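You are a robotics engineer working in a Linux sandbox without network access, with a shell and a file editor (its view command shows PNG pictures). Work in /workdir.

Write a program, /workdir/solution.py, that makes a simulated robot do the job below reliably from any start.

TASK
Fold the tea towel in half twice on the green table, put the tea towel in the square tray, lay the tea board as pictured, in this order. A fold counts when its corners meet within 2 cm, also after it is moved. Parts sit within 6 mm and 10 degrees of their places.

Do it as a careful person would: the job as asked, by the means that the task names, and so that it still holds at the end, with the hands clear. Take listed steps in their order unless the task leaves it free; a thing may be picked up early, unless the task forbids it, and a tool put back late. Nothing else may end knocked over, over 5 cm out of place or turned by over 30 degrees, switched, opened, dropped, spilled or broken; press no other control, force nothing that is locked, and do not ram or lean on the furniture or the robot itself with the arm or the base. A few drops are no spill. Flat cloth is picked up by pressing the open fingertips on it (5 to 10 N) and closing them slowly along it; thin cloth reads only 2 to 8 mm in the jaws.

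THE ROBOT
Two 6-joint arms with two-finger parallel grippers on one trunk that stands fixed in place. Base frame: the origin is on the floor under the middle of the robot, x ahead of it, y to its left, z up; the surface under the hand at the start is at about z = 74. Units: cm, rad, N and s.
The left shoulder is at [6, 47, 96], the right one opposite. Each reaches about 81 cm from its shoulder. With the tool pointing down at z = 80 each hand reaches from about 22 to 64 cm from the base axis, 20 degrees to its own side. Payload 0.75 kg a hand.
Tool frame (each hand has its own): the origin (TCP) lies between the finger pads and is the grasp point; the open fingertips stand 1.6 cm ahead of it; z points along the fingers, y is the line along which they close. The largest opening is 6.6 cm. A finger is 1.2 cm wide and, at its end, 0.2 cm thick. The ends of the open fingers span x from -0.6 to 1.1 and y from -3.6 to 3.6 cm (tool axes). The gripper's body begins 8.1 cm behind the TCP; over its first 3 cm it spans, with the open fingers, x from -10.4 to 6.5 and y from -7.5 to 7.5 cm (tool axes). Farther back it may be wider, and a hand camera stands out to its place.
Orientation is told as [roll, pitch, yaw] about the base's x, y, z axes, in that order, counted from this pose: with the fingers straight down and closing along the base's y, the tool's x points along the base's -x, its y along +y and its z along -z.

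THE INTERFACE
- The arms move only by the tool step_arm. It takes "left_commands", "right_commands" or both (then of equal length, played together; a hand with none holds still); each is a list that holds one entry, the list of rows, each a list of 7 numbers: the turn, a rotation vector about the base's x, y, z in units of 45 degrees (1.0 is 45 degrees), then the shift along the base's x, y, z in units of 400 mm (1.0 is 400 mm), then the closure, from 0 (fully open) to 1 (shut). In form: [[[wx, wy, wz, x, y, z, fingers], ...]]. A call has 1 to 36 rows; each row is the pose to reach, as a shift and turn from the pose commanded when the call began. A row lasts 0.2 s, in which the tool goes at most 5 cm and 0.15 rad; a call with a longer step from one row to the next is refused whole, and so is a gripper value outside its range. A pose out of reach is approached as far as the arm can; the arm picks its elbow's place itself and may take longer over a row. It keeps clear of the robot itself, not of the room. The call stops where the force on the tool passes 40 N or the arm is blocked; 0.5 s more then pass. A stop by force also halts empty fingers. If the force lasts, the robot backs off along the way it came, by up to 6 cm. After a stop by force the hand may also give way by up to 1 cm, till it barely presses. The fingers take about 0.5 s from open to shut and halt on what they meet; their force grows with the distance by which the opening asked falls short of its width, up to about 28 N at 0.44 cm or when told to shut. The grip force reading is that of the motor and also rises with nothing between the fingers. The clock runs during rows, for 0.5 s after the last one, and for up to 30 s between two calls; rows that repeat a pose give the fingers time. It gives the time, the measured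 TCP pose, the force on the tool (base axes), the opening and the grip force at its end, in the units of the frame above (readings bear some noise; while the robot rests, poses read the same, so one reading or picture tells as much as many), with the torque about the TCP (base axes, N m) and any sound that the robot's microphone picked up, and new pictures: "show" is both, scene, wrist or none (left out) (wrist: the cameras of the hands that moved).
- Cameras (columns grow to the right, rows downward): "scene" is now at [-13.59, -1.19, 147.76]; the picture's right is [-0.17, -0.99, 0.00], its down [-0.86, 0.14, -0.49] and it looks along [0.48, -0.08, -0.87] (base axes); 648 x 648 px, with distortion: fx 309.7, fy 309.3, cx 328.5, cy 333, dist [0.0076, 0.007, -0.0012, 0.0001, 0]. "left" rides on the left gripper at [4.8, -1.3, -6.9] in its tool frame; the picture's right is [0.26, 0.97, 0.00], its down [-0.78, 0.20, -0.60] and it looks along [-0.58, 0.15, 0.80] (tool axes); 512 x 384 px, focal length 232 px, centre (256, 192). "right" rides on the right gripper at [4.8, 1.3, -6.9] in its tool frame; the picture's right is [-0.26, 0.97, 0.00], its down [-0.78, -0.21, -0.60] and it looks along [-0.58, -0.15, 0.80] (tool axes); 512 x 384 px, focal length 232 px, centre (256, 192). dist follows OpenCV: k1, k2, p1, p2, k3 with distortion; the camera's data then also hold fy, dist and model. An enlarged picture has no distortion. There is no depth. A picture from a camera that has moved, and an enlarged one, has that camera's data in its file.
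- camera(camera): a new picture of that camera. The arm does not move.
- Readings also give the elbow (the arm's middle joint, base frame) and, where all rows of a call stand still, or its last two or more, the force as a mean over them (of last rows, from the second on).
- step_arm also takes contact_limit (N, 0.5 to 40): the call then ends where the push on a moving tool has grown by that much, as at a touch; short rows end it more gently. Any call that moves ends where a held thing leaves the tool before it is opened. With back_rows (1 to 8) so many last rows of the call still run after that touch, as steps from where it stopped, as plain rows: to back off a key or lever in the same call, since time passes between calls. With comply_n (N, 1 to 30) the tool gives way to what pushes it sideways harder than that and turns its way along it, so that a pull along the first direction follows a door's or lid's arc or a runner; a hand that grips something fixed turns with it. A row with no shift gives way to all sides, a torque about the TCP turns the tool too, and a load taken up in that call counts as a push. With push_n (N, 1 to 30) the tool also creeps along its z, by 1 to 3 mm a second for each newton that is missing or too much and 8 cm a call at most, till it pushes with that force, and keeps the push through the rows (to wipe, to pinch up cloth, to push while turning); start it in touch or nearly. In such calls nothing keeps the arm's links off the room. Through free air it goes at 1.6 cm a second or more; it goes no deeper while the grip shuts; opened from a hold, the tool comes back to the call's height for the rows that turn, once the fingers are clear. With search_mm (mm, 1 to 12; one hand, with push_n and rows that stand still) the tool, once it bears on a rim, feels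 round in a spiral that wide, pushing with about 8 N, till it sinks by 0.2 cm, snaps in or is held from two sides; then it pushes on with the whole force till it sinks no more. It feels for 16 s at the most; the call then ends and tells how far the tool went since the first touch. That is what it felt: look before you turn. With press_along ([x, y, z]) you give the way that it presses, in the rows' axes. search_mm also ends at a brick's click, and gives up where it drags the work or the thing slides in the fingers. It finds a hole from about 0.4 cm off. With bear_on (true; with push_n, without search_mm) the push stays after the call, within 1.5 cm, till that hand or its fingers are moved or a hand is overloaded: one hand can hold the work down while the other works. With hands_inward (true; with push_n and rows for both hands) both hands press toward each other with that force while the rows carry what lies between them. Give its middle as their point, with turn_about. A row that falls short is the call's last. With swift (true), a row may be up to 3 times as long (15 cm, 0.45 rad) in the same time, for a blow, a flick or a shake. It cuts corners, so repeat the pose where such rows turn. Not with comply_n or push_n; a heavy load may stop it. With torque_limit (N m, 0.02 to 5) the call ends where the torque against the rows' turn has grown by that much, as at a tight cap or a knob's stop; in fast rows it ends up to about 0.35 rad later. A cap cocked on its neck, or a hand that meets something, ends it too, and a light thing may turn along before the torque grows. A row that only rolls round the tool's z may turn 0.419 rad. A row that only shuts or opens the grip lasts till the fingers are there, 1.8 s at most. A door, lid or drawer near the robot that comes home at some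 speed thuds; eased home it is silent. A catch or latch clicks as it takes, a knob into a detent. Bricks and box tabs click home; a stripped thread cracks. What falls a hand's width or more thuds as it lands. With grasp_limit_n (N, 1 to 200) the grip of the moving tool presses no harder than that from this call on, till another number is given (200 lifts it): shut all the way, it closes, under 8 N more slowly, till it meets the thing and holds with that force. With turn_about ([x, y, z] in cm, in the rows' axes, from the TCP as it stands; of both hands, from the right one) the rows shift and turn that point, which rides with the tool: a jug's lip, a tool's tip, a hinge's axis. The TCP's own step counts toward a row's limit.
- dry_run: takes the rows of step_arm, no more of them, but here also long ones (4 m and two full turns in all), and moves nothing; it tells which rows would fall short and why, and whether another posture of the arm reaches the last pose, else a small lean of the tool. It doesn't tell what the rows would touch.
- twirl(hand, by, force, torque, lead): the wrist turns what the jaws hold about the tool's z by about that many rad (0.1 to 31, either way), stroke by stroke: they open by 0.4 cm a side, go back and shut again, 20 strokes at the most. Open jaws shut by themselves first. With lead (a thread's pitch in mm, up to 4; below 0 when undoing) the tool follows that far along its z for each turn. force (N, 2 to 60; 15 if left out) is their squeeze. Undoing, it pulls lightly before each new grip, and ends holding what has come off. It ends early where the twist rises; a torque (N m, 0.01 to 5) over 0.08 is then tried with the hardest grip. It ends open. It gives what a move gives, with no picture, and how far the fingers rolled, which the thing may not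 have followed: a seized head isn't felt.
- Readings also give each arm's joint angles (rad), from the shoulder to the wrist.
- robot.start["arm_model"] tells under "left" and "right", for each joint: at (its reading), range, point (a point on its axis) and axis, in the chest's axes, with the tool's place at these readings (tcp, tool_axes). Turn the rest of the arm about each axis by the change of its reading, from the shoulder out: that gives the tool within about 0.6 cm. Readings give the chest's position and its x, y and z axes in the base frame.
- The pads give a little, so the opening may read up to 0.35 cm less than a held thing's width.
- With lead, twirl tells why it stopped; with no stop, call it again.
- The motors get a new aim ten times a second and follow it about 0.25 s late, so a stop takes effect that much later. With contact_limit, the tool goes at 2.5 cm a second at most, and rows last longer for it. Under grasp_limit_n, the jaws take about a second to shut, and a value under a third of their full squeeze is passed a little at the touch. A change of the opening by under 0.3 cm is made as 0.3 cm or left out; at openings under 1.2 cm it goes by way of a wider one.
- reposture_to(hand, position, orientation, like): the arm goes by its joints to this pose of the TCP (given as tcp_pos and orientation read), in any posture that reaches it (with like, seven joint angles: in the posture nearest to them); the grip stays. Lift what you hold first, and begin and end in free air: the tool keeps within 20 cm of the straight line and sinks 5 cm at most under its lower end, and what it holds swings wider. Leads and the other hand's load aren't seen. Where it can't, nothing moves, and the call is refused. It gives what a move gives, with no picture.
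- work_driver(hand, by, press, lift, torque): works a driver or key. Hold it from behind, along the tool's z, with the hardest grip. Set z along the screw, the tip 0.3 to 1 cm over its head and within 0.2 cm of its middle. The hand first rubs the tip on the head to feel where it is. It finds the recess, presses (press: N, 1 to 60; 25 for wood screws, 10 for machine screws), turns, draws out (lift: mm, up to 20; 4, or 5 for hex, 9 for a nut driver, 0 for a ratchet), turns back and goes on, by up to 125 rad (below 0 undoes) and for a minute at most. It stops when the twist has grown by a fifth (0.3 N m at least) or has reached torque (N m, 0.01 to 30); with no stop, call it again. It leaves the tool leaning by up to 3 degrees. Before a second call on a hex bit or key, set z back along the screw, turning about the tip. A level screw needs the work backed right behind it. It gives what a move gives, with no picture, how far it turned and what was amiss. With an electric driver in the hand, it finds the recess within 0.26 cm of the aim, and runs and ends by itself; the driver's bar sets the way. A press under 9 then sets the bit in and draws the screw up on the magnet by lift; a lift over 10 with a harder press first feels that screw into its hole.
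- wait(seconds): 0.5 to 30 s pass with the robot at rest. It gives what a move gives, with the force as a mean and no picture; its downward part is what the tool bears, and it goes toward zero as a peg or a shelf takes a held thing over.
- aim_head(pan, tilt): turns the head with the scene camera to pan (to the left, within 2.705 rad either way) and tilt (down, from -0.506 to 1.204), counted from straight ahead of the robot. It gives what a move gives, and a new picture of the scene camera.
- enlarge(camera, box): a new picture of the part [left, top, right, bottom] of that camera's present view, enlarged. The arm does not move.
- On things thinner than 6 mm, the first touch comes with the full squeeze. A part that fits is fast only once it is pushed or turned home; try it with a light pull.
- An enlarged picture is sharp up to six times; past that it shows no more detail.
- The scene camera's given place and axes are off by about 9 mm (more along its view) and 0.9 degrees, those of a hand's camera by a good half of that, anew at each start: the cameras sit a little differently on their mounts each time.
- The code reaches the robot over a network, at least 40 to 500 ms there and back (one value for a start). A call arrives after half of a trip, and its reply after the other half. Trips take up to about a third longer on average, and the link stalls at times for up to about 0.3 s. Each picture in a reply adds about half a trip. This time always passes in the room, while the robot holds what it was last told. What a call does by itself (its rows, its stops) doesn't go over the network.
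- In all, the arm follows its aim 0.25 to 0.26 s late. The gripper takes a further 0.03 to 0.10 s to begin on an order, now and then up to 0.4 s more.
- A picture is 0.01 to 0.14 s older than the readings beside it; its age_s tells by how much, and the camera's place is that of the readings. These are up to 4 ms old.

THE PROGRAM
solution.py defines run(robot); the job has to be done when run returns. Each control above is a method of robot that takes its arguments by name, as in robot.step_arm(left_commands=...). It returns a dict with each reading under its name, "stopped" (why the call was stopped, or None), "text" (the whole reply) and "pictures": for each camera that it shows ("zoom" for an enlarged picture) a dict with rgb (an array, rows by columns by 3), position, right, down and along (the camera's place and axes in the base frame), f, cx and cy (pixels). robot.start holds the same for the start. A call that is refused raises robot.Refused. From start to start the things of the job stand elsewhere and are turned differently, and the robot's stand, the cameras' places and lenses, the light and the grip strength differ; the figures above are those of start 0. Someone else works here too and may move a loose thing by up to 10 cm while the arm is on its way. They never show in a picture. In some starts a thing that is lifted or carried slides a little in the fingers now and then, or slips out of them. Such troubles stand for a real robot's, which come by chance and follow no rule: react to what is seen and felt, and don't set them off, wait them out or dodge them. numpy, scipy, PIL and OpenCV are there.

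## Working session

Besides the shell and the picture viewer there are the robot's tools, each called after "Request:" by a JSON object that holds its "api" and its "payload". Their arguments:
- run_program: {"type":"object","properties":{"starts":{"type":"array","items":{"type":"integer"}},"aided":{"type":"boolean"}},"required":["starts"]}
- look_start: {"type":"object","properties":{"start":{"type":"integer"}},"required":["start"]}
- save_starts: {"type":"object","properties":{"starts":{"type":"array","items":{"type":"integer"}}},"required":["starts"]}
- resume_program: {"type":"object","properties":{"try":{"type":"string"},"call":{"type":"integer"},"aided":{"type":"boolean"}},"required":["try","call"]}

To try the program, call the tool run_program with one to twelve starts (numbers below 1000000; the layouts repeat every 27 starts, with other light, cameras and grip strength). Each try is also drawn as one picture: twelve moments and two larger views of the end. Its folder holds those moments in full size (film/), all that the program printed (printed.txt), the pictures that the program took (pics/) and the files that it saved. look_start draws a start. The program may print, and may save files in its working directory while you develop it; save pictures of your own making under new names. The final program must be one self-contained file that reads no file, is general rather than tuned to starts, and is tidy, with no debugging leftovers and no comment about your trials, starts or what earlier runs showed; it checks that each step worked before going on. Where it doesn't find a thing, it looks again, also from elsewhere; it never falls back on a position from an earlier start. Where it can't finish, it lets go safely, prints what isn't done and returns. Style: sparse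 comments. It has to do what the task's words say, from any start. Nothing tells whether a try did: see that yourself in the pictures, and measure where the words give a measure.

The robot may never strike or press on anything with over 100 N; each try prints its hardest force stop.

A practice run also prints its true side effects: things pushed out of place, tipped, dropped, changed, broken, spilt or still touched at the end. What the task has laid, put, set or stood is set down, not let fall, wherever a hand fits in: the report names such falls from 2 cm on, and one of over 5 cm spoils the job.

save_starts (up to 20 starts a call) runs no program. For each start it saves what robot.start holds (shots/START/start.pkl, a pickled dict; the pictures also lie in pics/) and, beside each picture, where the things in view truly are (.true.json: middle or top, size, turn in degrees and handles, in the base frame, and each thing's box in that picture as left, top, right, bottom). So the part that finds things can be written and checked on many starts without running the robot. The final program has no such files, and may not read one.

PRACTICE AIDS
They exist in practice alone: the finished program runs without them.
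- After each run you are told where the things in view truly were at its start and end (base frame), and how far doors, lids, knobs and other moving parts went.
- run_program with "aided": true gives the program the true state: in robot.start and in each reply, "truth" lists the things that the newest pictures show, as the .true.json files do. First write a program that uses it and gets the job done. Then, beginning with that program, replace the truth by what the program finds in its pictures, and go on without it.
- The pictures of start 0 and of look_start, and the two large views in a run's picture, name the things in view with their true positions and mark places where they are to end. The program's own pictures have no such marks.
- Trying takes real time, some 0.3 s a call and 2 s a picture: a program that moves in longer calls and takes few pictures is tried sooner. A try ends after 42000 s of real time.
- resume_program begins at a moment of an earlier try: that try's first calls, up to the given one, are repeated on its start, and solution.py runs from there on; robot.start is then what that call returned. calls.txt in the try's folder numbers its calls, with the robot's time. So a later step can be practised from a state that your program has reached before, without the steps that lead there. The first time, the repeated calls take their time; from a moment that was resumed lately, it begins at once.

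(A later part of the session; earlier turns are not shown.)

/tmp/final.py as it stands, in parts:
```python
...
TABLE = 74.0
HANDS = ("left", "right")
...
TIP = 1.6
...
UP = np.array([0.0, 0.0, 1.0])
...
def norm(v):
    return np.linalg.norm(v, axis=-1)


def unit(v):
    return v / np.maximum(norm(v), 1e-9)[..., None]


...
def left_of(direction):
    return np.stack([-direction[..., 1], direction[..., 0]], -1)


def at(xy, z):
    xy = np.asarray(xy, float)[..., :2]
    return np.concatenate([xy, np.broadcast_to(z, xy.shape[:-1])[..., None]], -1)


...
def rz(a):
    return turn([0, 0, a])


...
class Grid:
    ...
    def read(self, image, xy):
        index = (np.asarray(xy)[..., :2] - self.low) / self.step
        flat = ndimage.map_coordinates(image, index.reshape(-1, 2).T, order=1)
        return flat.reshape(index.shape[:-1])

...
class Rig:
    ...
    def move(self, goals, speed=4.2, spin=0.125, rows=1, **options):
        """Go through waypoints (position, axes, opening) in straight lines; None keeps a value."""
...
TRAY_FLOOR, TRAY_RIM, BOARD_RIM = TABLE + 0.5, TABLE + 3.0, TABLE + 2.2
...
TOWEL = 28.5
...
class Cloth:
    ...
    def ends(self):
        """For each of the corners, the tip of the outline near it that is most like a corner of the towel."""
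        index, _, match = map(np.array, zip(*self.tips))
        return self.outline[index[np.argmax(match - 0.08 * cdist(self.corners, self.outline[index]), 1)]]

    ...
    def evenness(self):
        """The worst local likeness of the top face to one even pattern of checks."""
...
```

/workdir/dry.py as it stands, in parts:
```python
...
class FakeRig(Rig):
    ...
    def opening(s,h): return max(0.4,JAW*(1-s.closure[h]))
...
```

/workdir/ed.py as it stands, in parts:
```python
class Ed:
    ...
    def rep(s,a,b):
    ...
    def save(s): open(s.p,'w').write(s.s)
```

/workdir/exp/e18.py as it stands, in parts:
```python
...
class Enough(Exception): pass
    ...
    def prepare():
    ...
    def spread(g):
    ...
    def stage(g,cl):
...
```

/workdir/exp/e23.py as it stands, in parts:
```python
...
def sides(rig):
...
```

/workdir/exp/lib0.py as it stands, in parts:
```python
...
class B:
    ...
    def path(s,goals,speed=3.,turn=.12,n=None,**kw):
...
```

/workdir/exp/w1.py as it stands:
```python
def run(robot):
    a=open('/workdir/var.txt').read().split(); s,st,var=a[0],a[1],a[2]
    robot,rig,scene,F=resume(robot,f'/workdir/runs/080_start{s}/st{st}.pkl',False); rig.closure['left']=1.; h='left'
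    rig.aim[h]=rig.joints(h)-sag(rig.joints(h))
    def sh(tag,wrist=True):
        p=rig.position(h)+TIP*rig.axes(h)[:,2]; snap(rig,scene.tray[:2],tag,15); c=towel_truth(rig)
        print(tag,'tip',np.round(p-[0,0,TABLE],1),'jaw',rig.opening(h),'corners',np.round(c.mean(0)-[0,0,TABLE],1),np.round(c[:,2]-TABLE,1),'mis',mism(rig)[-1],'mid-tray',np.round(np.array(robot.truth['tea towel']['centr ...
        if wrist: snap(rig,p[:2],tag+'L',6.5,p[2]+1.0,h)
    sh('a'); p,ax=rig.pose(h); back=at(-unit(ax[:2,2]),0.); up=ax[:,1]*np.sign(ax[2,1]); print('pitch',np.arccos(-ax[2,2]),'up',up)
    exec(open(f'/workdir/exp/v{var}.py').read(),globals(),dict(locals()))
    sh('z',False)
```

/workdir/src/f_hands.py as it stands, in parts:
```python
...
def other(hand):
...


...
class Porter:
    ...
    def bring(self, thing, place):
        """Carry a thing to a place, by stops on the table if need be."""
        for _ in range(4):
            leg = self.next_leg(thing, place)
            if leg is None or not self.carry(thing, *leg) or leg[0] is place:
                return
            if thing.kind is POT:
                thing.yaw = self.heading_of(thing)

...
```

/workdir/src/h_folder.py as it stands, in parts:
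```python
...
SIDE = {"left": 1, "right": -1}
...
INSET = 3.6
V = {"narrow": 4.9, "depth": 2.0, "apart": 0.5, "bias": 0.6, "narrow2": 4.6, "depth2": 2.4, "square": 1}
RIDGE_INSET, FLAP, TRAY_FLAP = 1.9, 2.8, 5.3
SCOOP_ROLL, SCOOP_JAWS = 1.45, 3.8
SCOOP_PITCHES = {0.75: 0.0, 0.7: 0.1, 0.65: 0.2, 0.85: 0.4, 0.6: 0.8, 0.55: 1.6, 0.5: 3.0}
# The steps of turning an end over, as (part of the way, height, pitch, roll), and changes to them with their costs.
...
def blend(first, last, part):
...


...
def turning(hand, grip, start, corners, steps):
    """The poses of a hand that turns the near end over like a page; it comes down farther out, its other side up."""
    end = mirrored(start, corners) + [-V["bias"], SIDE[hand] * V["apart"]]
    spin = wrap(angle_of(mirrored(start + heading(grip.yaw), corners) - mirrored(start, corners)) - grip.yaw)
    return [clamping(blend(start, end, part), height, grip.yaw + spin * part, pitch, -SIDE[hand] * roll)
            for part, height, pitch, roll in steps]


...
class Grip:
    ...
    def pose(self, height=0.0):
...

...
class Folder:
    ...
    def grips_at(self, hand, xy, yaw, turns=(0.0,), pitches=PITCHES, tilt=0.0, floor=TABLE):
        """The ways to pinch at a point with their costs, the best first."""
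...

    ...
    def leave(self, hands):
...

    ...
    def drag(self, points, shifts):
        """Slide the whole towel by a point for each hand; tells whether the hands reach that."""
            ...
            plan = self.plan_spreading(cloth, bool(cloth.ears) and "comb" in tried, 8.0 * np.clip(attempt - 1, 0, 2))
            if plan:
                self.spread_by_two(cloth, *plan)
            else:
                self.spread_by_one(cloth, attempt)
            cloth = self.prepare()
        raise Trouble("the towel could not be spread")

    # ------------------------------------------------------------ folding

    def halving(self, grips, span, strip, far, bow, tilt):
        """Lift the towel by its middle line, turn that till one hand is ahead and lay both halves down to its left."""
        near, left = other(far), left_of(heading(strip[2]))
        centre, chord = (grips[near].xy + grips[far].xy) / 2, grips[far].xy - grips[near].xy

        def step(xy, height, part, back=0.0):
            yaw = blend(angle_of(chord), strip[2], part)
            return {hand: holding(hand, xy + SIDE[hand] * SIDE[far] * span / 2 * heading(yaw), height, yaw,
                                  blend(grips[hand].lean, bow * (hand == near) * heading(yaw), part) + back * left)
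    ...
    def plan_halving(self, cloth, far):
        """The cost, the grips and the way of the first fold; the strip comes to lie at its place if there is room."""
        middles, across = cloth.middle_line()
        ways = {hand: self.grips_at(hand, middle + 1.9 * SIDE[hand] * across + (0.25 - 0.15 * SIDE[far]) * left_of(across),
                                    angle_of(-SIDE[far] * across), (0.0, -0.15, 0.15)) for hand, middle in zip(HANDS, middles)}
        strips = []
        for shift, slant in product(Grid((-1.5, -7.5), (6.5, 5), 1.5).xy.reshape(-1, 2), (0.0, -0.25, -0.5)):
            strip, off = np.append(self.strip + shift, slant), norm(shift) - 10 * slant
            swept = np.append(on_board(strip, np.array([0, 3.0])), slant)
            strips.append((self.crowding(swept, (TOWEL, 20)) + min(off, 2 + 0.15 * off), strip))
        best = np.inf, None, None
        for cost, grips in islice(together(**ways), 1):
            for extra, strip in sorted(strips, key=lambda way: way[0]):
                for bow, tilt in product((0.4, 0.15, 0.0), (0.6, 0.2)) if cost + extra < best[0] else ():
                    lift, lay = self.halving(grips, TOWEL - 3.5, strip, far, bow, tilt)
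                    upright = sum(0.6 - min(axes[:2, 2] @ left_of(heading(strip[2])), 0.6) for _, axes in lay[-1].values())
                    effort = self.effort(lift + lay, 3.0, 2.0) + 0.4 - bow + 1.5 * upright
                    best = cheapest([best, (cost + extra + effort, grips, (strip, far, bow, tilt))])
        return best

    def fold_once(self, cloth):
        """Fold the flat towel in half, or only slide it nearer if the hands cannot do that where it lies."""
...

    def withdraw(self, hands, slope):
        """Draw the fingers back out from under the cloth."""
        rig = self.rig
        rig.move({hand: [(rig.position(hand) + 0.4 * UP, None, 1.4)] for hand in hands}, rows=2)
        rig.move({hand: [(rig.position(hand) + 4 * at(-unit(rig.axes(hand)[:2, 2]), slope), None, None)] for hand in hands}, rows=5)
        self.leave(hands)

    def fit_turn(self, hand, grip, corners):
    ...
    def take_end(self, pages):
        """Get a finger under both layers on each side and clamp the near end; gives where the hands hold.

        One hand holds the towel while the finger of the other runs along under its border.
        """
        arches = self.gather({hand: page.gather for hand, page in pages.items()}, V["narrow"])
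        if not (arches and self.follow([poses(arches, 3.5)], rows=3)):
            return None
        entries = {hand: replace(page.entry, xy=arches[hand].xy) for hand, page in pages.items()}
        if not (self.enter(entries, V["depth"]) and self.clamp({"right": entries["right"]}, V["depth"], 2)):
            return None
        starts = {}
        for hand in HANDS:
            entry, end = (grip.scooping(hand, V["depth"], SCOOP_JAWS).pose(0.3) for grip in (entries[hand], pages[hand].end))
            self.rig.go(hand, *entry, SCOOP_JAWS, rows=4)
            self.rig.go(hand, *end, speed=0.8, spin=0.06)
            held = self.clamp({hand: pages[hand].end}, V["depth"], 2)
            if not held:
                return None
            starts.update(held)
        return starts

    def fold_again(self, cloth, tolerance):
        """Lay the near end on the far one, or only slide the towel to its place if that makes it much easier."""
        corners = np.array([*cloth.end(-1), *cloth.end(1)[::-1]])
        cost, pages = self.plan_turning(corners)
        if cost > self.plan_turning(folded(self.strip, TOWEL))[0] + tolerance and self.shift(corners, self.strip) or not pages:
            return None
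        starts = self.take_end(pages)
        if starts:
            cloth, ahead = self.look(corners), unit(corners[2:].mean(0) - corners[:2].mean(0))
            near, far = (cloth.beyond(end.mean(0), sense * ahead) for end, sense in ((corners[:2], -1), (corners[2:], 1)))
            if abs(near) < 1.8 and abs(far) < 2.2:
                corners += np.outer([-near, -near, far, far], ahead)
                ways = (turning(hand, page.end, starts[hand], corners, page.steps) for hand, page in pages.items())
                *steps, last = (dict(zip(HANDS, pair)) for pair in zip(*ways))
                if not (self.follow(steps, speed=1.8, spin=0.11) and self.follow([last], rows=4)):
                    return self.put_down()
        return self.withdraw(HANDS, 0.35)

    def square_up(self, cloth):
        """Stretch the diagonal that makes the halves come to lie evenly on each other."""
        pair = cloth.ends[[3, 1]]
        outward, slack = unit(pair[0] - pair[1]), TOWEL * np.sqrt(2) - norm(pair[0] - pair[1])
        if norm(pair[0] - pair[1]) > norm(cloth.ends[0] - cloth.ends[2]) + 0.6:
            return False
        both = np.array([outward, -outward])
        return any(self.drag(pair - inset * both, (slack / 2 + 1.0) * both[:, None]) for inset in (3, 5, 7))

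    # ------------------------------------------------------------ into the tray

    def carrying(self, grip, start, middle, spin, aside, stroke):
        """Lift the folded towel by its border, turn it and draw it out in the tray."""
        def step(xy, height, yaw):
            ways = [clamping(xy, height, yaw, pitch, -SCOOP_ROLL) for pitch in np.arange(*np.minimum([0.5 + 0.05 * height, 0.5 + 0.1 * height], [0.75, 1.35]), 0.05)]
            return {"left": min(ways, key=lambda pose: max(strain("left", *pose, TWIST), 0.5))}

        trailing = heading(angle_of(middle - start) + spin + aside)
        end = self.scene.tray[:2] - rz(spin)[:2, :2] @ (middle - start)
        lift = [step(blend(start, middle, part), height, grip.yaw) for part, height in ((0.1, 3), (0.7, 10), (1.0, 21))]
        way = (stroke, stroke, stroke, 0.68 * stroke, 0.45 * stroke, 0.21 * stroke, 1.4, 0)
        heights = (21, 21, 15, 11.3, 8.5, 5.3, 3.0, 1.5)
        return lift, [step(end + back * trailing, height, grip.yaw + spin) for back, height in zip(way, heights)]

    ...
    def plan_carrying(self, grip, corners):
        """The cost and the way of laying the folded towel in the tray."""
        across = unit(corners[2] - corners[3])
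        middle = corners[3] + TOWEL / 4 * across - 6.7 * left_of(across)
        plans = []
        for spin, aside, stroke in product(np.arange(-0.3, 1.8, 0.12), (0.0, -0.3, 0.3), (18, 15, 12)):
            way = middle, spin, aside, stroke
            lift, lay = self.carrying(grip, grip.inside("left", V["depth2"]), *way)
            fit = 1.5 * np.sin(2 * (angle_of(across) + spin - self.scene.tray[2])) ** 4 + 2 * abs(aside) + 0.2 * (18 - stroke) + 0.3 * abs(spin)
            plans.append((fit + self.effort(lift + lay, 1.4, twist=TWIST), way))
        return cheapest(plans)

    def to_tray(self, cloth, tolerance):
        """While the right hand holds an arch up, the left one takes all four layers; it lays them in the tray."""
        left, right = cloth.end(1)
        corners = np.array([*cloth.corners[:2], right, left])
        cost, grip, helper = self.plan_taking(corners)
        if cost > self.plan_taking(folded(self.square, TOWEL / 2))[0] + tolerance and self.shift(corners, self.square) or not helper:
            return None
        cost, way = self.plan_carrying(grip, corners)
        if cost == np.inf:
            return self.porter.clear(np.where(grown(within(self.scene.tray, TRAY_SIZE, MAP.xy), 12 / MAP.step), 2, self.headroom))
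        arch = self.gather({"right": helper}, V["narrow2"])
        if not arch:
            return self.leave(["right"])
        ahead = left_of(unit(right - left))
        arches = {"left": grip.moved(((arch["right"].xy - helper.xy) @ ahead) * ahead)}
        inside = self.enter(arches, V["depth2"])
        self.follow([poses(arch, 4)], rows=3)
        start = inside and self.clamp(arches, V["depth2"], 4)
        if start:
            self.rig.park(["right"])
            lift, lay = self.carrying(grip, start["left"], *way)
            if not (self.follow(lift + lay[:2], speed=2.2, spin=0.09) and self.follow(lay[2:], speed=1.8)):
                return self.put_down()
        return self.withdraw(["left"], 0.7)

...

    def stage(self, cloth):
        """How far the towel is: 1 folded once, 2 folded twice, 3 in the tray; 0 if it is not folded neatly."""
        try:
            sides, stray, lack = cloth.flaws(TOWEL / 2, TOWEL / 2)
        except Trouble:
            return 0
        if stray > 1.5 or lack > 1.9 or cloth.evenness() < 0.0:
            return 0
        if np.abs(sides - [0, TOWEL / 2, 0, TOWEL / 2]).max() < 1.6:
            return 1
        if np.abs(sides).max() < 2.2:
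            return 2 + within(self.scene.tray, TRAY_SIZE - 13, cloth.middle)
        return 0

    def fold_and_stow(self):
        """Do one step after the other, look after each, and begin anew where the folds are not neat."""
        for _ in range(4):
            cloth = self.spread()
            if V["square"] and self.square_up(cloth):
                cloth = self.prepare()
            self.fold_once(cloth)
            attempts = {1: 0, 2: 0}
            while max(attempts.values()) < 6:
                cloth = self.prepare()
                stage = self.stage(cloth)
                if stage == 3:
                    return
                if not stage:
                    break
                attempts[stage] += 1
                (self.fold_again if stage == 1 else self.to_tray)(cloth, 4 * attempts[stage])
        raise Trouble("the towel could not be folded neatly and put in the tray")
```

```bash
cd /workdir; cat > /tmp/e1.py <<'EOF'
import sys; sys.path.insert(0,'/workdir')
from ed import Ed
e=Ed('/workdir/src/h_folder.py')
e.rep('''V = {"narrow": 4.9, "depth": 2.0, "apart": 0.5, "bias": 0.6, "narrow2": 4.6, "depth2": 2.4, "square": 1}
RIDGE_INSET, FLAP, TRAY_FLAP = 1.9, 2.8, 5.3
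''','''RIDGE_INSET, FLAP, TRAY_FLAP = 1.9, 2.8, 5.3
DEPTH, TRAY_DEPTH = 2.0, 2.4
''')
e.rep('''[-V["bias"], SIDE[hand] * V["apart"]]''','''[-1.1, 0.65 + 0.5 * SIDE[hand]]''')
e.rep('''pages.items()}, V["narrow"])''','''pages.items()}, 4.9)''')
e.rep('''{"right": helper}, V["narrow2"])''','''{"right": helper}, 4.6)''')
e.rep('''    def withdraw(self, hands, slope):
        """Draw the fingers back out from under the cloth."""
        rig = self.rig
        rig.move({hand: [(rig.position(hand) + 0.4 * UP, None, 1.4)] for hand in hands}, rows=2)
        rig.move({hand: [(rig.position(hand) + 4 * at(-unit(rig.axes(hand)[:2, 2]), slope), None, None)] for hand in hands}, rows=5)
        self.leave(hands)
''','''    def withdraw(self, hands, width, lowest):
        """Raise the upper fingers, let the lower ones sink toward a height, and draw both back out of the cloth."""
        rig, ways = self.rig, {}
        for hand in hands:
            position, axes = rig.pose(hand)
            sink = np.clip(position[2] + TIP * axes[2, 2] - lowest, 0, 0.8)
            opened = position + (width - rig.opening(hand)) / 2 * np.sign(axes[2, 1]) * axes[:, 1] - sink * UP
            ways[hand] = [(opened + at(-back * unit(axes[:2, 2]), rise), axes, width) for back, rise in ((0, 0), (2, 0.3), (4, 1.8))]
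        rig.move({hand: way[:1] for hand, way in ways.items()}, rows=4)
        rig.move({hand: way[1:] for hand, way in ways.items()}, rows=3)
        self.leave(hands)
''')
e.rep('''return self.withdraw(HANDS, 0.35)''','''return self.withdraw(HANDS, 2.4, TABLE + 1.5)''')
e.rep('''return self.withdraw(["left"], 0.7)''','''return self.withdraw(["left"], SCOOP_JAWS, TRAY_FLOOR + 0.5)''')
e.rep('''        end = self.scene.tray[:2] - rz(spin)[:2, :2] @ (middle - start)
''','''        end = self.scene.tray[:2] - rz(spin)[:2, :2] @ (middle - start) + rz(grip.yaw + spin)[:2, :2] @ [1.7, -0.6]
''')
e.rep('''        ways = {hand: self.grips_at(hand, middle + 1.9 * SIDE[hand] * across + (0.25 - 0.15 * SIDE[far]) * left_of(across),
''','''        ahead = {far: 0.25 - 0.35 * SIDE[far], other(far): 0.25 - 0.5 * SIDE[far]}
        ways = {hand: self.grips_at(hand, middle + 1.9 * SIDE[hand] * across + ahead[hand] * left_of(across),
''')
e.rep('''    def square_up(self, cloth):
        """Stretch the diagonal that makes the halves come to lie evenly on each other."""
        pair = cloth.ends[[3, 1]]
        outward, slack = unit(pair[0] - pair[1]), TOWEL * np.sqrt(2) - norm(pair[0] - pair[1])
        if norm(pair[0] - pair[1]) > norm(cloth.ends[0] - cloth.ends[2]) + 0.6:
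            return False
        both = np.array([outward, -outward])
        return any(self.drag(pair - inset * both, (slack / 2 + 1.0) * both[:, None]) for inset in (3, 5, 7))

''','')
e.rep('''    # ------------------------------------------------------------ folding

''','''    def iron(self, cloth, diagonal, least, beyond):
        """Stretch a diagonal of the flat towel if it is slack by some amount; gives the towel as it then lies."""
        slack = TOWEL * np.sqrt(2) - norm(np.subtract(*cloth.ends[diagonal]))
        for part, inset in product((0.0, 0.2, 0.35), (3, 5, 7)) if slack > least else ():
            pair = np.vstack([cloth.ends[:2], blend(cloth.ends[2:], cloth.ends[1::-1], part)])[diagonal]
            outward = unit(pair - pair[::-1])
            if self.drag(pair - inset * outward, (slack / 2 + beyond) * outward[:, None]):
                return self.prepare()
        return cloth

    # ------------------------------------------------------------ folding

''')
e.rep('''    def stage(self, cloth):''','''    def stage(self, cloth, leniency):''')
e.rep('''        if stray > 1.5 or lack > 1.9 or cloth.evenness() < 0.0:
            return 0
        if np.abs(sides - [0, TOWEL / 2, 0, TOWEL / 2]).max() < 1.6:
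            return 1
        if np.abs(sides).max() < 2.2:
''','''        if stray > 1.3 * leniency or lack > 1.6 * leniency or cloth.evenness() < 0.95 - leniency:
            return 0
        if np.abs(sides - [0, TOWEL / 2, 0, TOWEL / 2]).max() < 1.6:
            return 1
        if sides.max() < 1.45 * leniency and np.abs(sides).sum() < 3.6 * leniency:
''')
e.rep('''        for _ in range(4):
            cloth = self.spread()
            if V["square"] and self.square_up(cloth):
                cloth = self.prepare()
            self.fold_once(cloth)
''','''        for leniency in (1.0, 1.1, 1.25, 1.5):
            cloth = self.iron(self.spread(), [0, 2], 0.9, 0.4)
            self.fold_once(self.iron(cloth, [3, 1], -1.0, 1.0))
''')
e.rep('''stage = self.stage(cloth)''','''stage = self.stage(cloth, leniency)''')
e.save()
s=open('/workdir/src/h_folder.py').read().replace('V["depth2"]','TRAY_DEPTH').replace('V["depth"]','DEPTH')
open('/workdir/src/h_folder.py','w').write(s)
EOF
cp -r src src_080; python3 /tmp/e1.py; grep -n 'V\[' src/*.py exp/e18.py exp/t3.py; sed -n 1,382p src/f_hands.py
```

```text
# ---------------------------------------------------------------- moving the tea things

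CRUISE = TABLE + 13.5
LOOK_BACK = 6.5


def other(hand):
    return HANDS[1 - HANDS.index(hand)]


def sits(thing, place):
    return (norm(thing.foot - place.foot) < thing.kind.play and thing.tilt < 0.06
            and abs(wrap(thing.yaw - place.yaw)) < 0.125)


class Porter:
    """Picks up the tea things and sets them down."""

    def __init__(self, rig, scene):
        self.rig, self.scene = rig, scene
        self.lost = {kind: np.zeros((len(LEANS), 1)) for kind in KINDS}
        self.pulls = 0

    def options(self, thing, place, room=None):
        """Grasp costs for a thing as if it stood at a place."""
        under = [laid for laid in self.scene.laid if norm((laid.foot - place.foot)[:2]) < 1.5]
        room = room or Room(self.scene.heights([thing, *under]))
        return {hand: grasp_costs(hand, place, room) + self.lost[thing.kind] for hand in HANDS}

    def free_spots(self, thing, cost, count):
        """The best places for a thing on the bare table, by a map of costs."""
        span = thing.kind.span
        gap = MAP.distance_to(self.scene.heights([thing]) > TABLE) - span
        cost = cost + 4 * np.maximum(2.6 - gap, 0) ** 2
        cost[(gap < 1.4) | (MAP.distance_to(~self.scene.ground) < thing.kind.radius + 2.8)] = np.inf
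        for _ in range(count):
            if cost.min() == np.inf:
                return
            xy = MAP.peak(-cost)
            yield Thing(thing.kind, at(xy, TABLE), thing.yaw)
            cost[norm(MAP.xy - xy) < 3.5] = np.inf

    def stepping_stones(self, thing, taking, setting):
        """Stops on the table on the way to a place, each with the cost of the whole way and the plan to get there."""
        room = Room(self.scene.heights([thing]))
        takers = [hand for hand in HANDS if np.isfinite(taking[hand]).any()]
        if not takers:
            return
        far = [np.min([norm(MAP.xy - SHOULDER[hand][:2]) for hand in hands], 0) for hands in (takers, ["right"])]
        cost = sum(np.abs(np.clip(reach, 40, 54) - reach) for reach in far) + 0.05 * norm(MAP.xy - thing.foot[:2])
        for spot in self.free_spots(thing, cost, 10):
            there = self.options(thing, spot, room)
            for steps in range(0, len(YAWS), 2) if thing.kind is POT else [0]:
                turned = {hand: np.roll(costs, -steps, 1) for hand, costs in there.items()}
                first, second = best_plan(thing.kind, taking, turned), best_plan(thing.kind, turned, setting)
                stop = Thing(thing.kind, spot.foot, spot.yaw + YAWS[steps])
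                yield first.cost + second.cost + 0.03 * norm(spot.foot - thing.foot) + 1.0, stop, first

    def workable(self, thing, place, plan):
        return plan.cost < np.inf and all(strain(plan.hand, position, axes) < 1.1
                                          for position, axes, _ in carry_route(self.scene, thing, place, plan))

    def next_leg(self, thing, place):
        """Where a thing goes next on its way to a place, and by which plan; None if there is no way."""
        taking = self.options(thing, thing)
        setting = {hand: costs + 3.5 * (LEANS[:, None] > 0.45) for hand, costs in self.options(thing, place).items()}
        direct = best_plan(thing.kind, taking, setting)
        if direct.cost < 3.5 and self.workable(thing, place, direct):
            return place, direct
        legs = [(direct.cost, place, direct), *self.stepping_stones(thing, taking, setting)]
        for cost, stop, plan in sorted(legs, key=lambda leg: leg[0])[:60]:
            if cost < np.inf and self.workable(thing, stop, plan):
                return stop, plan
        return None

    def fly(self, hand, position, axes, opening):
        """Bring an empty hand to a pose from above, with the other hand out of the way."""
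        rig = self.rig
        if norm(rig.position(other(hand)) - PARK[other(hand)]) > 5:
            rig.park([other(hand)])
        here, top = rig.position(hand), max(CRUISE, position[2] + 1.5)
        way = [(at(here, top), None, None)] if here[2] < top - 1 else []
        rig.move({hand: way + [(at(position, top), axes, opening), (position, None, None)]})

    def observe(self, hand, thing):
        """A thing as the hand's camera sees it near where it should be, or None."""
        kind = thing.kind
        view = self.rig.look(hand, thing.foot + kind.to_rim, kind.radius + 2.0)
        if kind is LID and sample(view.tones["clay"], view.project(thing.foot + at(1.9 * CIRCLE, 0.8))[None]).mean() < 0.55:
            return None
        foot, proof = fit_rims(view, kind, thing.foot, 1.2)
        centre, slope, better = fit_pose(view, kind, thing.foot, 1.2)
        if better > max(proof + 0.09, 0.7):
            if norm(slope) < 0.06 and (centre - kind.to_rim - thing.foot)[2] < 0.35:
                centre = view.on_plane(view.project(centre), (thing.foot + kind.to_rim)[2])
            return replace(thing, foot=centre - kind.to_rim, proof=better, tilt=norm(slope))
        return replace(thing, foot=foot, proof=proof, tilt=0.0) if proof > 0.55 else None

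    def approach(self, hand, position, axes, back, entry, tolerance):
        """Come to a pose against the direction back, lined up before the last stretch, the entry."""
        rig = self.rig
        for attempt in range(3):
            for gap in (1.3, 0.7, 0.3):
                if rig.go(hand, position + (entry + gap) * back, axes, rows=2, speed=2.0):
                    return False
                error = rig.position(hand) - position - (entry + gap) * back
                lined_up = norm(np.cross(error, back)) < tolerance * (1 + attempt / 2 + (gap < 0.5) / 2)
                if lined_up and gap < 1 and abs(error @ back) < 0.25:
                    break
            if lined_up:
                break
            rig.go(hand, position + (entry + 2.2) * back, axes)
        else:
            return False
        for gap in (entry / 2, 0.0) if entry > 2 else (0.0,):
            if rig.go(hand, position + gap * back, axes, rows=2, speed=0.7):
                return False
        if (rig.position(hand) - position) @ back > 0.15:
            rig.go(hand, position, axes)
        return abs((rig.position(hand) - position) @ back) < 0.45

    def let_go(self, hand, hold):
        position, axes = self.rig.pose(hand)
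        self.rig.move({hand: [(None, None, hold.jaws(0.6))] * 2 + [
            (position - 2 * axes[:, 2], None, None), (position - LOOK_BACK * axes[:, 2], None, hold.jaws())]}, rows=2)

    def bears(self, hand, hold):
        """Whether the fingers still meet something."""
        return self.rig.opening(hand) < hold.width + 1.35 if hold is POT_MOUTH else self.rig.opening(hand) > 0.12

    def take(self, thing, plan):
        rig, hand, kind, hold = self.rig, plan.hand, thing.kind, thing.kind.hold(plan.lean)
        yaw = thing.yaw + plan.taking
        position, axes = grasp_pose(thing, plan.lean, yaw)
        self.fly(hand, position - LOOK_BACK * axes[:, 2], axes, hold.jaws())
        seen = self.observe(hand, thing)
        if seen is None:
            return False
        thing.foot = seen.foot
        position, axes = grasp_pose(thing, plan.lean, yaw)
        entry = kind.height - hold.height + hold.depth + kind.radius * np.sin(plan.lean) / 2
        if self.approach(hand, position, axes, -axes[:, 2], entry, 0.2):
            rig.move({hand: [(None, None, hold.width + 1.5 if hold is POT_MOUTH else 0.0)] * 2},
                     grasp_limit_n=200 if kind is POT else 20)
            if self.bears(hand, hold) and -0.75 < rig.opening(hand) - hold.width < (0.9 if kind is POT else 0.45):
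                return True
        self.lost[kind][LEANS == plan.lean] += 0.7
        self.let_go(hand, hold)
        return False

    def in_hand(self, hand, kind, foot):
        """Where a held thing's foot really is, given where it should be, and the turn that would level it."""
        view = self.rig.look(hand, foot + kind.to_rim, kind.rims[0][0] + 1.2)
        centre, slope, proof = fit_pose(view, kind, foot, 0.7)
        level = turn(at(left_of(slope), 0.0) * (norm(slope) > (0.05 if proof > 0.75 else 0.09)))
        return (centre - level.T @ kind.to_rim, level) if proof > 0.38 else (foot, np.eye(3))

    def travel(self, hand, hold, route):
        """Follow a route with a thing in the hand, on from where a stop comes; tells whether the thing got through."""
        for _ in range(3):
            stopped = self.rig.move({hand: route[:1] + route}, speed=3.4)
            if not stopped or not self.bears(hand, hold):
                break
            route = route[np.argmin([norm(position - self.rig.position(hand)) for position, _, _ in route]):]
        return not stopped and self.bears(hand, hold)

    def set_down(self, hand, place, hold, axes, offset):
        """See how a held thing sits in the fingers and lower it into its place."""
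        rig, kind = self.rig, place.kind
        seated = place.foot[2] > TABLE
        entry, drop = kind.sink * seated, 0.6 * (kind is INFUSER and seated)
        for attempt in range(3):
            if attempt:
                rig.go(hand, place.foot + (entry + 2.2) * UP - axes @ offset, axes)
            position, held = rig.pose(hand)
            foot, level = self.in_hand(hand, kind, position + held @ offset)
            offset, axes = held.T @ (foot - position), level @ held if np.trace(level) < 3 else axes
            if self.approach(hand, place.foot + drop * UP - axes @ offset, axes, UP, entry - drop, 0.12 if seated else 0.6):
                return True
            if not self.bears(hand, hold):
                break
        return False

    def carry(self, thing, place, plan):
        """Take a thing to a place; tells whether it was let go there."""
        rig, hand, kind, hold = self.rig, plan.hand, thing.kind, thing.kind.hold(plan.lean)
        if not self.take(thing, plan):
            return False
        position, axes = rig.pose(hand)
        offset = axes.T @ (thing.foot - position)
        goal, axes = grasp_pose(place, plan.lean, place.yaw + plan.setting)
        offset[1] = axes[:, 1] @ (place.foot - goal)
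        route = carry_route(self.scene, thing, place, plan)
        hover = goal + (kind.sink * (place.foot[2] > TABLE) + 2.2) * UP
        route += [(at(hover, max(hover[2] + 0.8, route[-1][0][2])), None, None), (hover, None, None)]
        arrived = self.travel(hand, hold, route)
        if not (arrived and self.set_down(hand, place, hold, axes, offset)):
            self.lost[kind][LEANS == plan.lean] += 0.7
            if self.bears(hand, hold):
                foot = rig.position(hand) + rig.axes(hand) @ offset
                floor = place.foot[2] if arrived else self.scene.floor(foot)
                rig.go(hand, rig.position(hand) - (foot[2] - floor) * UP, speed=0.5, contact_limit=12)
        self.let_go(hand, hold)
        if arrived:
            thing.foot, thing.yaw = place.foot, place.yaw
        return arrived

    def heading_of(self, pot):
        self.rig.park()
        view = self.rig.look("scene", pot.foot + 3 * UP, 11)
        return pot_yaw(view, fit_rims(view, POT, pot.foot, 0.8)[0])

    def bring(self, thing, place):
        """Carry a thing to a place, by stops on the table if need be."""
        for _ in range(4):
            leg = self.next_leg(thing, place)
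            if leg is None or not self.carry(thing, *leg) or leg[0] is place:
                return
            if thing.kind is POT:
                thing.yaw = self.heading_of(thing)

    def pull(self, pot):
        """Draw the pot nearer by its handle or spout if it stands too far off for its mouth; tells whether that was tried."""
        rig, hand = self.rig, min(HANDS, key=lambda hand: norm(pot.foot - SHOULDER[hand]))
        if norm((pot.foot - SHOULDER[hand])[:2]) < 65.5 or self.pulls == 3:
            return False
        pot.yaw = self.heading_of(pot)
        plan = plan_pull(self.scene, hand, pot)
        if plan is None:
            return False
        position, axes, shift = plan
        self.pulls += 1
        self.fly(hand, position - LOOK_BACK * axes[:, 2], axes, LIMB_JAWS)
        if self.approach(hand, position, axes, -axes[:, 2], 1.8, 0.25):
            rig.move({hand: [(None, None, 0.0)] * 2}, grasp_limit_n=200)
            if 0.3 < rig.opening(hand) < 1.8:
                position = rig.position(hand)
                rig.move({hand: [(position + part * shift + 0.9 * UP, axes, None) for part in (0.08, 1)]}, speed=0.8, rows=3)
                rig.go(hand, position + shift + 0.1 * UP, axes, rows=3)
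        position, axes = rig.pose(hand)
        rig.move({hand: [(None, None, LIMB_JAWS)] * 2 + [(position - back * axes[:, 2], None, None) for back in (2.5, LOOK_BACK)]}, rows=3)
        return True

    def ease(self, thing):
        return min(costs.min() for costs in self.options(thing, thing).values())

    def set_aside(self, thing, keep_out):
        """Move a thing to a free spot of the table outside an area."""
        taking, room = self.options(thing, thing), Room(self.scene.heights([thing]))
        takers = [hand for hand in HANDS if np.isfinite(taking[hand]).any()]
        if not takers:
            return False
        reach = np.min([norm(MAP.xy - SHOULDER[hand][:2]) for hand in takers], 0)
        margin = MAP.distance_to(keep_out) - thing.kind.span
        cost = np.abs(np.clip(reach, 28, 56) - reach) + 0.05 * norm(MAP.xy - thing.foot[:2]) + np.maximum(4 - margin, 0)
        legs = []
        for rank, spot in enumerate(self.free_spots(thing, np.where(margin > 0.5, cost, np.inf), 10)):
            plan = best_plan(thing.kind, taking, self.options(thing, spot, room))
            legs.append((plan.cost + 0.3 * rank, spot, plan))
        for _, spot, plan in sorted(legs, key=lambda leg: leg[0]):
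            if self.workable(thing, spot, plan):
                return self.carry(thing, spot, plan)
        return False

    def make_way(self, thing):
        """Move the nearest neighbour that can be taken away from a thing that cannot."""
        for neighbour in sorted(self.scene.loose, key=lambda near: norm(near.foot - thing.foot))[1:4]:
            if norm(neighbour.foot - thing.foot) < 13 and self.ease(neighbour) < np.inf:
                return self.set_aside(neighbour, norm(MAP.xy - thing.foot[:2]) < 13)
        return False

    def in_the_way(self, headroom):
        return [thing for thing in self.scene.loose
                if MAP.distance_to(headroom < thing.kind.height)[MAP.index(thing.foot)] < thing.kind.span - 0.3]

    def clear(self, headroom):
        """Take the tea things away from where they are taller than a map of the table allows."""
        for _ in range(16):
            inside = self.in_the_way(headroom)
            if not inside:
                return
            thing = min(inside, key=self.ease)
            if self.ease(thing) < np.inf:
                self.set_aside(thing, headroom < thing.kind.height)
            elif not self.make_way(thing):
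                return
            self.scene.survey()

    def search(self):
        """Look over the table with the hands' cameras for things that the head does not see."""
        for hand, side in (("right", -1), ("left", 1)):
            for x, y in ((30, 22), (30, 52), (48, 50), (48, 20), (36, 0)):
                if not any(self.scene.missing(kind) for kind in KINDS):
                    return
                position = np.array([x, side * y, TABLE + 27])
                self.fly(hand, position, facing(position, at([x + 18, side * y], TABLE), 0.65, 0.0), JAW)
                view = self.rig.calibrated(hand, self.rig.raw_look(hand, position - 27 * UP, 60))
                self.scene.spot(view, [x - 5, side * y - 22], [x + 38, side * y + 22])

    def inspect(self, place):
        """What stands at a place on the board, as seen aslant from close by; None if nothing does."""
        top = place.foot + place.kind.height * UP
        toward = bearing("right", top)
        axes = tool(toward, max(0.25, lean_to_reach("right", top + 6 * UP)), toward)
        self.fly("right", top - max(DECK + 11.5 - top[2], 6.5) * axes[:, 2], axes, JAW)
        return self.observe("right", place)

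    def vacancy(self):
        """The next place to fill, in the leaflet's order, and the thing under it; None if the board is laid."""
        board = self.scene.board
        laid = {kind: [thing for thing in self.scene.laid if thing.kind is kind] for kind in KINDS}
        rings = sorted(at(on_board(board, STAND_RINGS), DECK), key=lambda ring: -norm(ring - SHOULDER["right"]))
        places = [(Thing(STAND, ring), None) for ring in rings]
        places += [(Thing(CUP, stand.foot + 0.8 * UP), stand) for stand in laid[STAND]]
        places += [(Thing(POT, at(on_board(board, POT_RING), DECK), board[2]), None)]
        places += [(Thing(INFUSER, pot.foot + 2.2 * UP), pot) for pot in laid[POT]]
        places += [(Thing(LID, infuser.foot + 2.85 * UP), infuser) for infuser in laid[INFUSER]]
        return next(((place, base) for place, base in places
                     if all(norm(thing.foot - place.foot) > 1.5 for thing in laid[place.kind])), None)

    def recheck(self, thing):
        """Look at a laid thing from close by; it counts as laid no longer if it has left its place."""
        seen = self.inspect(thing)
        if seen is None or seen.tilt > 0.06 or norm(seen.foot - thing.foot) > 0.6:
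            self.scene.laid.remove(thing)
        else:
            thing.foot = at(seen.foot, thing.foot[2])

    def review(self):
        """Look over the table, and from close by at what does not show where it was laid."""
        scene = self.scene
        scene.survey()
        for thing in list(scene.laid):
            if all(norm(above.foot[:2] - thing.foot[:2]) > 1.5 or above.foot[2] <= thing.foot[2] for above in scene.laid):
                foot, proof = fit_rims(scene.view, thing.kind, thing.foot, 0.8)
                if proof < 0.45 or norm(foot - thing.foot) > 0.6:
                    self.recheck(thing)
                    scene.survey()

    def judge(self, place, base):
        """Count what stands at a place as laid, or take it back to the table; tells whether anything stood there."""
        scene, thing = self.scene, self.inspect(place)
        if thing is None:
            return False
        if thing.kind is POT:
            thing.yaw = self.heading_of(thing)
        scene.loose = [near for near in scene.loose if norm((near.foot - thing.foot)[:2]) > 3]
        (scene.laid if sits(thing, place) else scene.loose).append(thing)
        if thing in scene.loose and self.set_aside(thing, within(scene.board, BOARD_SIZE, MAP.xy)) and base is not None:
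            self.recheck(base)
        return True

    def fill(self, place):
        """Bring the handiest thing of its kind to a place, or make way for it."""
        scene = self.scene
        if not any(thing.kind is place.kind for thing in scene.loose):
            self.search()
        choice = [(self.ease(thing) + 0.03 * norm(thing.foot - place.foot) - 5 * (thing.foot[2] > TABLE), thing)
                  for thing in scene.loose if thing.kind is place.kind]
        cost, thing = min(choice, key=lambda entry: entry[0], default=(np.inf, None))
        if thing is None or thing.kind is POT and self.pull(thing):
            return
        if cost < np.inf:
            self.bring(thing, place)
        else:
            self.make_way(thing)

    def lay_board(self):
        """Fill place after place; what does not sit well goes back to the table and is laid anew."""
        for _ in range(26):
            self.review()
            if not self.vacancy():
                return
            place, base = self.vacancy()
            seen = sum(thing.kind is place.kind and thing.foot[2] == TABLE for thing in self.scene.loose)
            unseen = place.kind.count - seen - sum(thing.kind is place.kind for thing in self.scene.laid)
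            if not (unseen and self.judge(place, base)):
                self.fill(place)
                self.judge(place, base)
        raise Trouble(f"a {self.vacancy()[0].kind.name} could not be put in its place")
```

```bash
cd /workdir; grep -E 'pot|pull' runs/080_start84/log.txt | cut -c1-200 | head -40; echo; for s in 100 101; do grep -E 'pot|infuser|FINAL.*lid' runs/080_start$s/log.txt | grep -v '^scene' | cut -c1-200 | tail -22; echo; done
```

```text
scene [ 42.87 -34.1    4.7 ] [68.06 31.7   1.87] [('pot', array([ 71.36, -40.4 ]), np.float64(1.0)), ('cup stand', array([ 37.32, -13.48]), np.float64(0.98)), ('cup stand', array([36.56, 12.52]), np.f
#532-534 t=979.8 rt=3431 pull pot[ 71.36 -40.36  74.  ]y0.99p1.00 -> False
   #536 observe pot exp [ 71.36 -40.36  74.  ] seen-exp None true-exp [0.11 0.46 0.  ] tilt 0  open 3.11
#534-536 t=985.0 rt=3439 take pot[ 71.36 -40.36  74.  ]y0.98p1.00 <right c2.7 l30 320>320> -> False
#534-536 t=985.0 rt=3439 carry pot[ 71.36 -40.36  74.  ]y0.98p1.00 pot[ 49.6 -15.2  74. ]y0.98p0.00 <right c2.7 l30 320>320> -> False
   #538 observe pot exp [ 51.67 -34.2   75.6 ] seen-exp None true-exp [19.8 -5.7 -1.6] tilt 0  open 6.58
#536-538 t=988.6 rt=3445 judge pot[ 51.67 -34.2   75.6 ]y4.70p0.00 None -> False
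#542-544 t=996.4 rt=3462 pull pot[ 71.36 -40.36  74.  ]y0.99p1.00 -> False
   #546 observe pot exp [ 71.36 -40.36  74.  ] seen-exp None true-exp [0.11 0.46 0.  ] tilt 0  open 3.1
#544-546 t=1001.6 rt=3471 take pot[ 71.36 -40.36  74.  ]y0.98p1.00 <right c2.7 l30 320>320> -> False
#544-546 t=1001.6 rt=3471 carry pot[ 71.36 -40.36  74.  ]y0.98p1.00 pot[ 49.6 -15.2  74. ]y0.98p0.00 <right c2.7 l30 320>320> -> False
   #548 observe pot exp [ 51.67 -34.2   75.6 ] seen-exp None true-exp [19.8 -5.7 -1.6] tilt 0  open 6.6
#546-548 t=1005.2 rt=3477 judge pot[ 51.67 -34.2   75.6 ]y4.70p0.00 None -> False
#552-554 t=1013.1 rt=3493 pull pot[ 71.36 -40.36  74.  ]y0.99p1.00 -> False
   #556 observe pot exp [ 71.36 -40.36  74.  ] seen-exp None true-exp [0.11 0.46 0.  ] tilt 0  open 3.11
#554-556 t=1017.7 rt=3501 take pot[ 71.36 -40.36  74.  ]y0.98p1.00 <right c2.7 l30 320>320> -> False
#554-556 t=1017.7 rt=3501 carry pot[ 71.36 -40.36  74.  ]y0.98p1.00 pot[ 49.6 -15.2  74. ]y0.98p0.00 <right c2.7 l30 320>320> -> False
   #558 observe pot exp [ 51.67 -34.2   75.6 ] seen-exp None true-exp [19.8 -5.7 -1.6] tilt 0  open 6.6
#556-558 t=1021.3 rt=3507 judge pot[ 51.67 -34.2   75.6 ]y4.70p0.00 None -> False
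#562-564 t=1029.2 rt=3525 pull pot[ 71.36 -40.36  74.  ]y0.99p1.00 -> False
   #566 observe pot exp [ 71.36 -40.36  74.  ] seen-exp None true-exp [0.11 0.46 0.  ] tilt 0  open 3.14
#564-566 t=1034.0 rt=3533 take pot[ 71.36 -40.36  74.  ]y0.98p1.00 <right c2.7 l30 320>320> -> False
#564-566 t=1034.0 rt=3533 carry pot[ 71.36 -40.36  74.  ]y0.98p1.00 pot[ 49.6 -15.2  74. ]y0.98p0.00 <right c2.7 l30 320>320> -> False
   #568 observe pot exp [ 51.67 -34.2   75.6 ] seen-exp None true-exp [19.8 -5.7 -1.6] tilt 0  open 6.58
#566-568 t=1037.8 rt=3539 judge pot[ 51.67 -34.2   75.6 ]y4.70p0.00 None -> False
#572-574 t=1045.6 rt=3556 pull pot[ 71.36 -40.36  74.  ]y0.99p1.00 -> False
   #576 observe pot exp [ 71.36 -40.36  74.  ] seen-exp None true-exp [0.11 0.46 0.  ] tilt 0  open 3.11
#574-576 t=1050.2 rt=3564 take pot[ 71.36 -40.36  74.  ]y0.98p1.00 <right c2.7 l30 320>320> -> False
#574-576 t=1050.2 rt=3564 carry pot[ 71.36 -40.36  74.  ]y0.98p1.00 pot[ 49.6 -15.2  74. ]y0.98p0.00 <right c2.7 l30 320>320> -> False
   #578 observe pot exp [ 51.67 -34.2   75.6 ] seen-exp None true-exp [19.8 -5.7 -1.6] tilt 0  open 6.6
#576-578 t=1053.8 rt=3569 judge pot[ 51.67 -34.2   75.6 ]y4.70p0.00 None -> False
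#582-584 t=1061.6 rt=3585 pull pot[ 71.36 -40.36  74.  ]y0.99p1.00 -> False
   #586 observe pot exp [ 71.36 -40.36  74.  ] seen-exp None true-exp [0.11 0.46 0.  ] tilt 0  open 3.11
#584-586 t=1066.2 rt=3593 take pot[ 71.36 -40.36  74.  ]y0.98p1.00 <right c2.7 l30 320>320> -> False
#584-586 t=1066.2 rt=3593 carry pot[ 71.36 -40.36  74.  ]y0.98p1.00 pot[ 49.6 -15.2  74. ]y0.98p0.00 <right c2.7 l30 320>320> -> False
   #588 observe pot exp [ 51.67 -34.2   75.6 ] seen-exp None true-exp [19.8 -5.7 -1.6] tilt 0  open 6.58
#586-588 t=1069.6 rt=3598 judge pot[ 51.67 -34.2   75.6 ]y4.70p0.00 None -> False
#592-594 t=1077.6 rt=3614 pull pot[ 71.36 -40.36  74.  ]y0.99p1.00 -> False
   #596 observe pot exp [ 71.36 -40.36  74.  ] seen-exp None true-exp [0.11 0.46 0.  ] tilt 0  open 3.16
#594-596 t=1082.3 rt=3622 take pot[ 71.36 -40.36  74.  ]y0.98p1.00 <right c2.7 l30 320>320> -> False

#528-530 t=982.3 rt=3700 judge pot[ 54.72 -44.72  75.6 ]y4.70p0.00 None -> False
#534-534 t=985.9 rt=3712 pull pot[ 67.2 -44.8  74. ]y4.63p1.00 -> False
   #536 observe pot exp [ 67.2 -44.8  74. ] seen-exp [-0.01  0.05  0.  ] true-exp [-0.08  0.05  0.  ] tilt 0 1.1 proof 0.70 open 0.6
#534-541 t=1004.0 rt=3743 take pot[ 67.2 -44.8  74. ]y4.63p1.00 <right c1.5 l10 100>100> -> True
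   #543 in_hand pot exp [ 54.36 -44.61  78.11] seen-exp [ 0.21  0.02 -0.25] true-exp [-0.03 -0.04 -0.21] tilt 1 lev 0.0 open 1.8
#534-547 t=1014.1 rt=3767 carry pot[ 67.2 -44.8  74. ]y4.63p1.00 pot[ 54.72 -44.72  75.6 ]y4.70p0.00 <right c1.5 l10 100>100> -> True
   #549 observe pot exp [ 54.72 -44.72  75.6 ] seen-exp [0.12 0.12 0.  ] true-exp [-0.2  -0.03 -0.1 ] tilt 3 0.0 proof 0.76 open 6.6
#547-551 t=1019.3 rt=3778 judge pot[ 54.72 -44.72  75.6 ]y4.70p0.00 None -> True
   #557 observe infuser exp [ 67.04 -14.44  74.  ] seen-exp [ 0.04 -0.04  0.  ] true-exp [-0.22  0.19  0.  ] tilt 0 0.0 proof 0.90 open 6.6
#555-562 t=1034.8 rt=3814 take infuser[ 67.04 -14.44  74.  ]y0.00p0.90 <right c2.3 l38 30>70> -> True
   #564 in_hand infuser exp [ 53.41 -21.55  75.82] seen-exp [-0.03  0.05 -0.06] true-exp [-0.29  0.21 -0.12] tilt 1 lev 0.0 open 4.71
#555-568 t=1045.9 rt=3847 carry infuser[ 67.04 -14.44  74.  ]y0.00p0.90 infuser[ 53.6 -21.6  74. ]y0.00p0.00 <right c2.3 l38 30>70> -> True
   #570 observe infuser exp [ 53.6 -21.6  74. ] seen-exp [0.   0.08 0.  ] true-exp [-0.18  0.15  0.  ] tilt 0 0.0 proof 0.87 open 6.57
#568-574 t=1055.8 rt=3872 take infuser[ 53.6 -21.6  74. ]y0.00p0.90 <right c0.0 l0 30>0> -> True
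   #576 in_hand infuser exp [ 53.98 -44.69  82.96] seen-exp [ 0.05  0.08 -0.24] true-exp [-0.06  0.24 -0.46] tilt 3 lev 0.0 open 4.62
#568-582 t=1069.7 rt=3921 carry infuser[ 53.6 -21.6  74. ]y0.00p0.90 infuser[ 54.84 -44.6   77.8 ]y0.00p0.00 <right c0.0 l0 30>0> -> True
   #584 observe infuser exp [ 54.84 -44.6   77.8 ] seen-exp [0.   0.04 0.  ] true-exp [-0.22  0.15  0.  ] tilt 3 0.0 proof 0.83 open 6.6
#582-584 t=1071.1 rt=3925 judge infuser[ 54.84 -44.6   77.8 ]y0.00p0.00 pot[ 54.84 -44.6   75.6 ]y4.68p0.76 -> True
#601-603 t=1102.0 rt=4007 judge lid[ 54.84 -44.56  80.65]y0.00p0.00 infuser[ 54.84 -44.56  77.8 ]y0.00p0.83 -> True
FINAL small clay pot [ 0.1 -0.2] off 0.22 [75.5, 81.6] tilt 3 yaw 1.0
FINAL steel infuser [-0.2 -0. ] off 0.20 [77.8, 81.6] tilt 3 yaw 
FINAL clay lid [-0.2  0.2] off 0.28 [80.6, 84.0] tilt 3 yaw 

   #557 observe pot exp [ 71.04 -45.2   74.  ] seen-exp None true-exp [0.15 0.   0.  ] tilt 0  open 0.59
#555-557 t=1075.3 rt=3937 take pot[ 71.04 -45.2   74.  ]y6.07p0.99 <right c2.8 l20 20>20> -> False
#555-557 t=1075.3 rt=3937 carry pot[ 71.04 -45.2   74.  ]y6.07p0.99 pot[ 57.89 -38.6   75.6 ]y4.71p0.00 <right c2.8 l20 20>20> -> False
   #559 observe pot exp [ 57.89 -38.6   75.6 ] seen-exp None true-exp [13.3  -6.59 -1.6 ] tilt 0  open 6.55
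#557-559 t=1078.4 rt=3943 judge pot[ 57.89 -38.6   75.6 ]y4.71p0.00 None -> False
#563-563 t=1082.2 rt=3955 pull pot[ 71.04 -45.2   74.  ]y6.07p0.96 -> False
   #565 observe pot exp [ 71.04 -45.2   74.  ] seen-exp [0.12 0.04 0.  ] true-exp [0.15 0.   0.  ] tilt 0 0.0 proof 0.56 open 0.55
#563-569 t=1100.0 rt=3986 take pot[ 71.04 -45.2   74.  ]y6.07p0.96 <right c2.8 l20 20>20> -> True
   #571 in_hand pot exp [ 57.5  -38.46  77.46] seen-exp [-0.05  0.16 -0.16] true-exp [-0.21 -0.04 -0.36] tilt 3 lev 0.0 open 2.39
#563-575 t=1112.1 rt=4017 carry pot[ 71.04 -45.2   74.  ]y6.07p0.96 pot[ 57.89 -38.6   75.6 ]y4.71p0.00 <right c2.8 l20 20>20> -> True
   #577 observe pot exp [ 57.89 -38.6   75.6 ] seen-exp [0.12 0.   0.  ] true-exp [-0.2  -0.29 -0.1 ] tilt 3 0.0 proof 0.76 open 6.59
#575-579 t=1119.5 rt=4035 judge pot[ 57.89 -38.6   75.6 ]y4.71p0.00 None -> True
   #585 observe infuser exp [ 68.84 -34.4   74.  ] seen-exp [0.04 0.   0.  ] true-exp [-0.05  0.    0.  ] tilt 0 0.0 proof 0.76 open 6.59
#583-589 t=1134.2 rt=4071 take infuser[ 68.84 -34.4   74.  ]y0.00p0.94 <right c1.4 l20 10>10> -> True
   #591 in_hand infuser exp [ 57.53 -38.7   83.17] seen-exp [ 0.02  0.14 -0.04] true-exp [-0.04  0.11 -0.07] tilt 1 lev 0.0 open 4.7
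#583-597 t=1148.4 rt=4124 carry infuser[ 68.84 -34.4   74.  ]y0.00p0.94 infuser[ 58.01 -38.6   77.8 ]y0.00p0.00 <right c1.4 l20 10>10> -> True
   #599 observe infuser exp [ 58.01 -38.6   77.8 ] seen-exp [ 0.08 -0.08  0.  ] true-exp [-0.12 -0.09  0.  ] tilt 3 0.0 proof 0.83 open 6.57
#597-599 t=1149.6 rt=4129 judge infuser[ 58.01 -38.6   77.8 ]y0.00p0.00 pot[ 58.01 -38.6   75.6 ]y4.71p0.76 -> True
#617-619 t=1181.6 rt=4222 judge lid[ 58.09 -38.68  80.65]y0.00p0.00 infuser[ 58.09 -38.68  77.8 ]y0.00p0.83 -> True
FINAL small clay pot [ 0.3 -0.1] off 0.32 [75.5, 81.6] tilt 3 yaw 1.0
FINAL steel infuser [0.  0.1] off 0.10 [77.8, 81.7] tilt 3 yaw 
FINAL clay lid [0.1 0.2] off 0.22 [80.6, 84.0] tilt 3 yaw 
```

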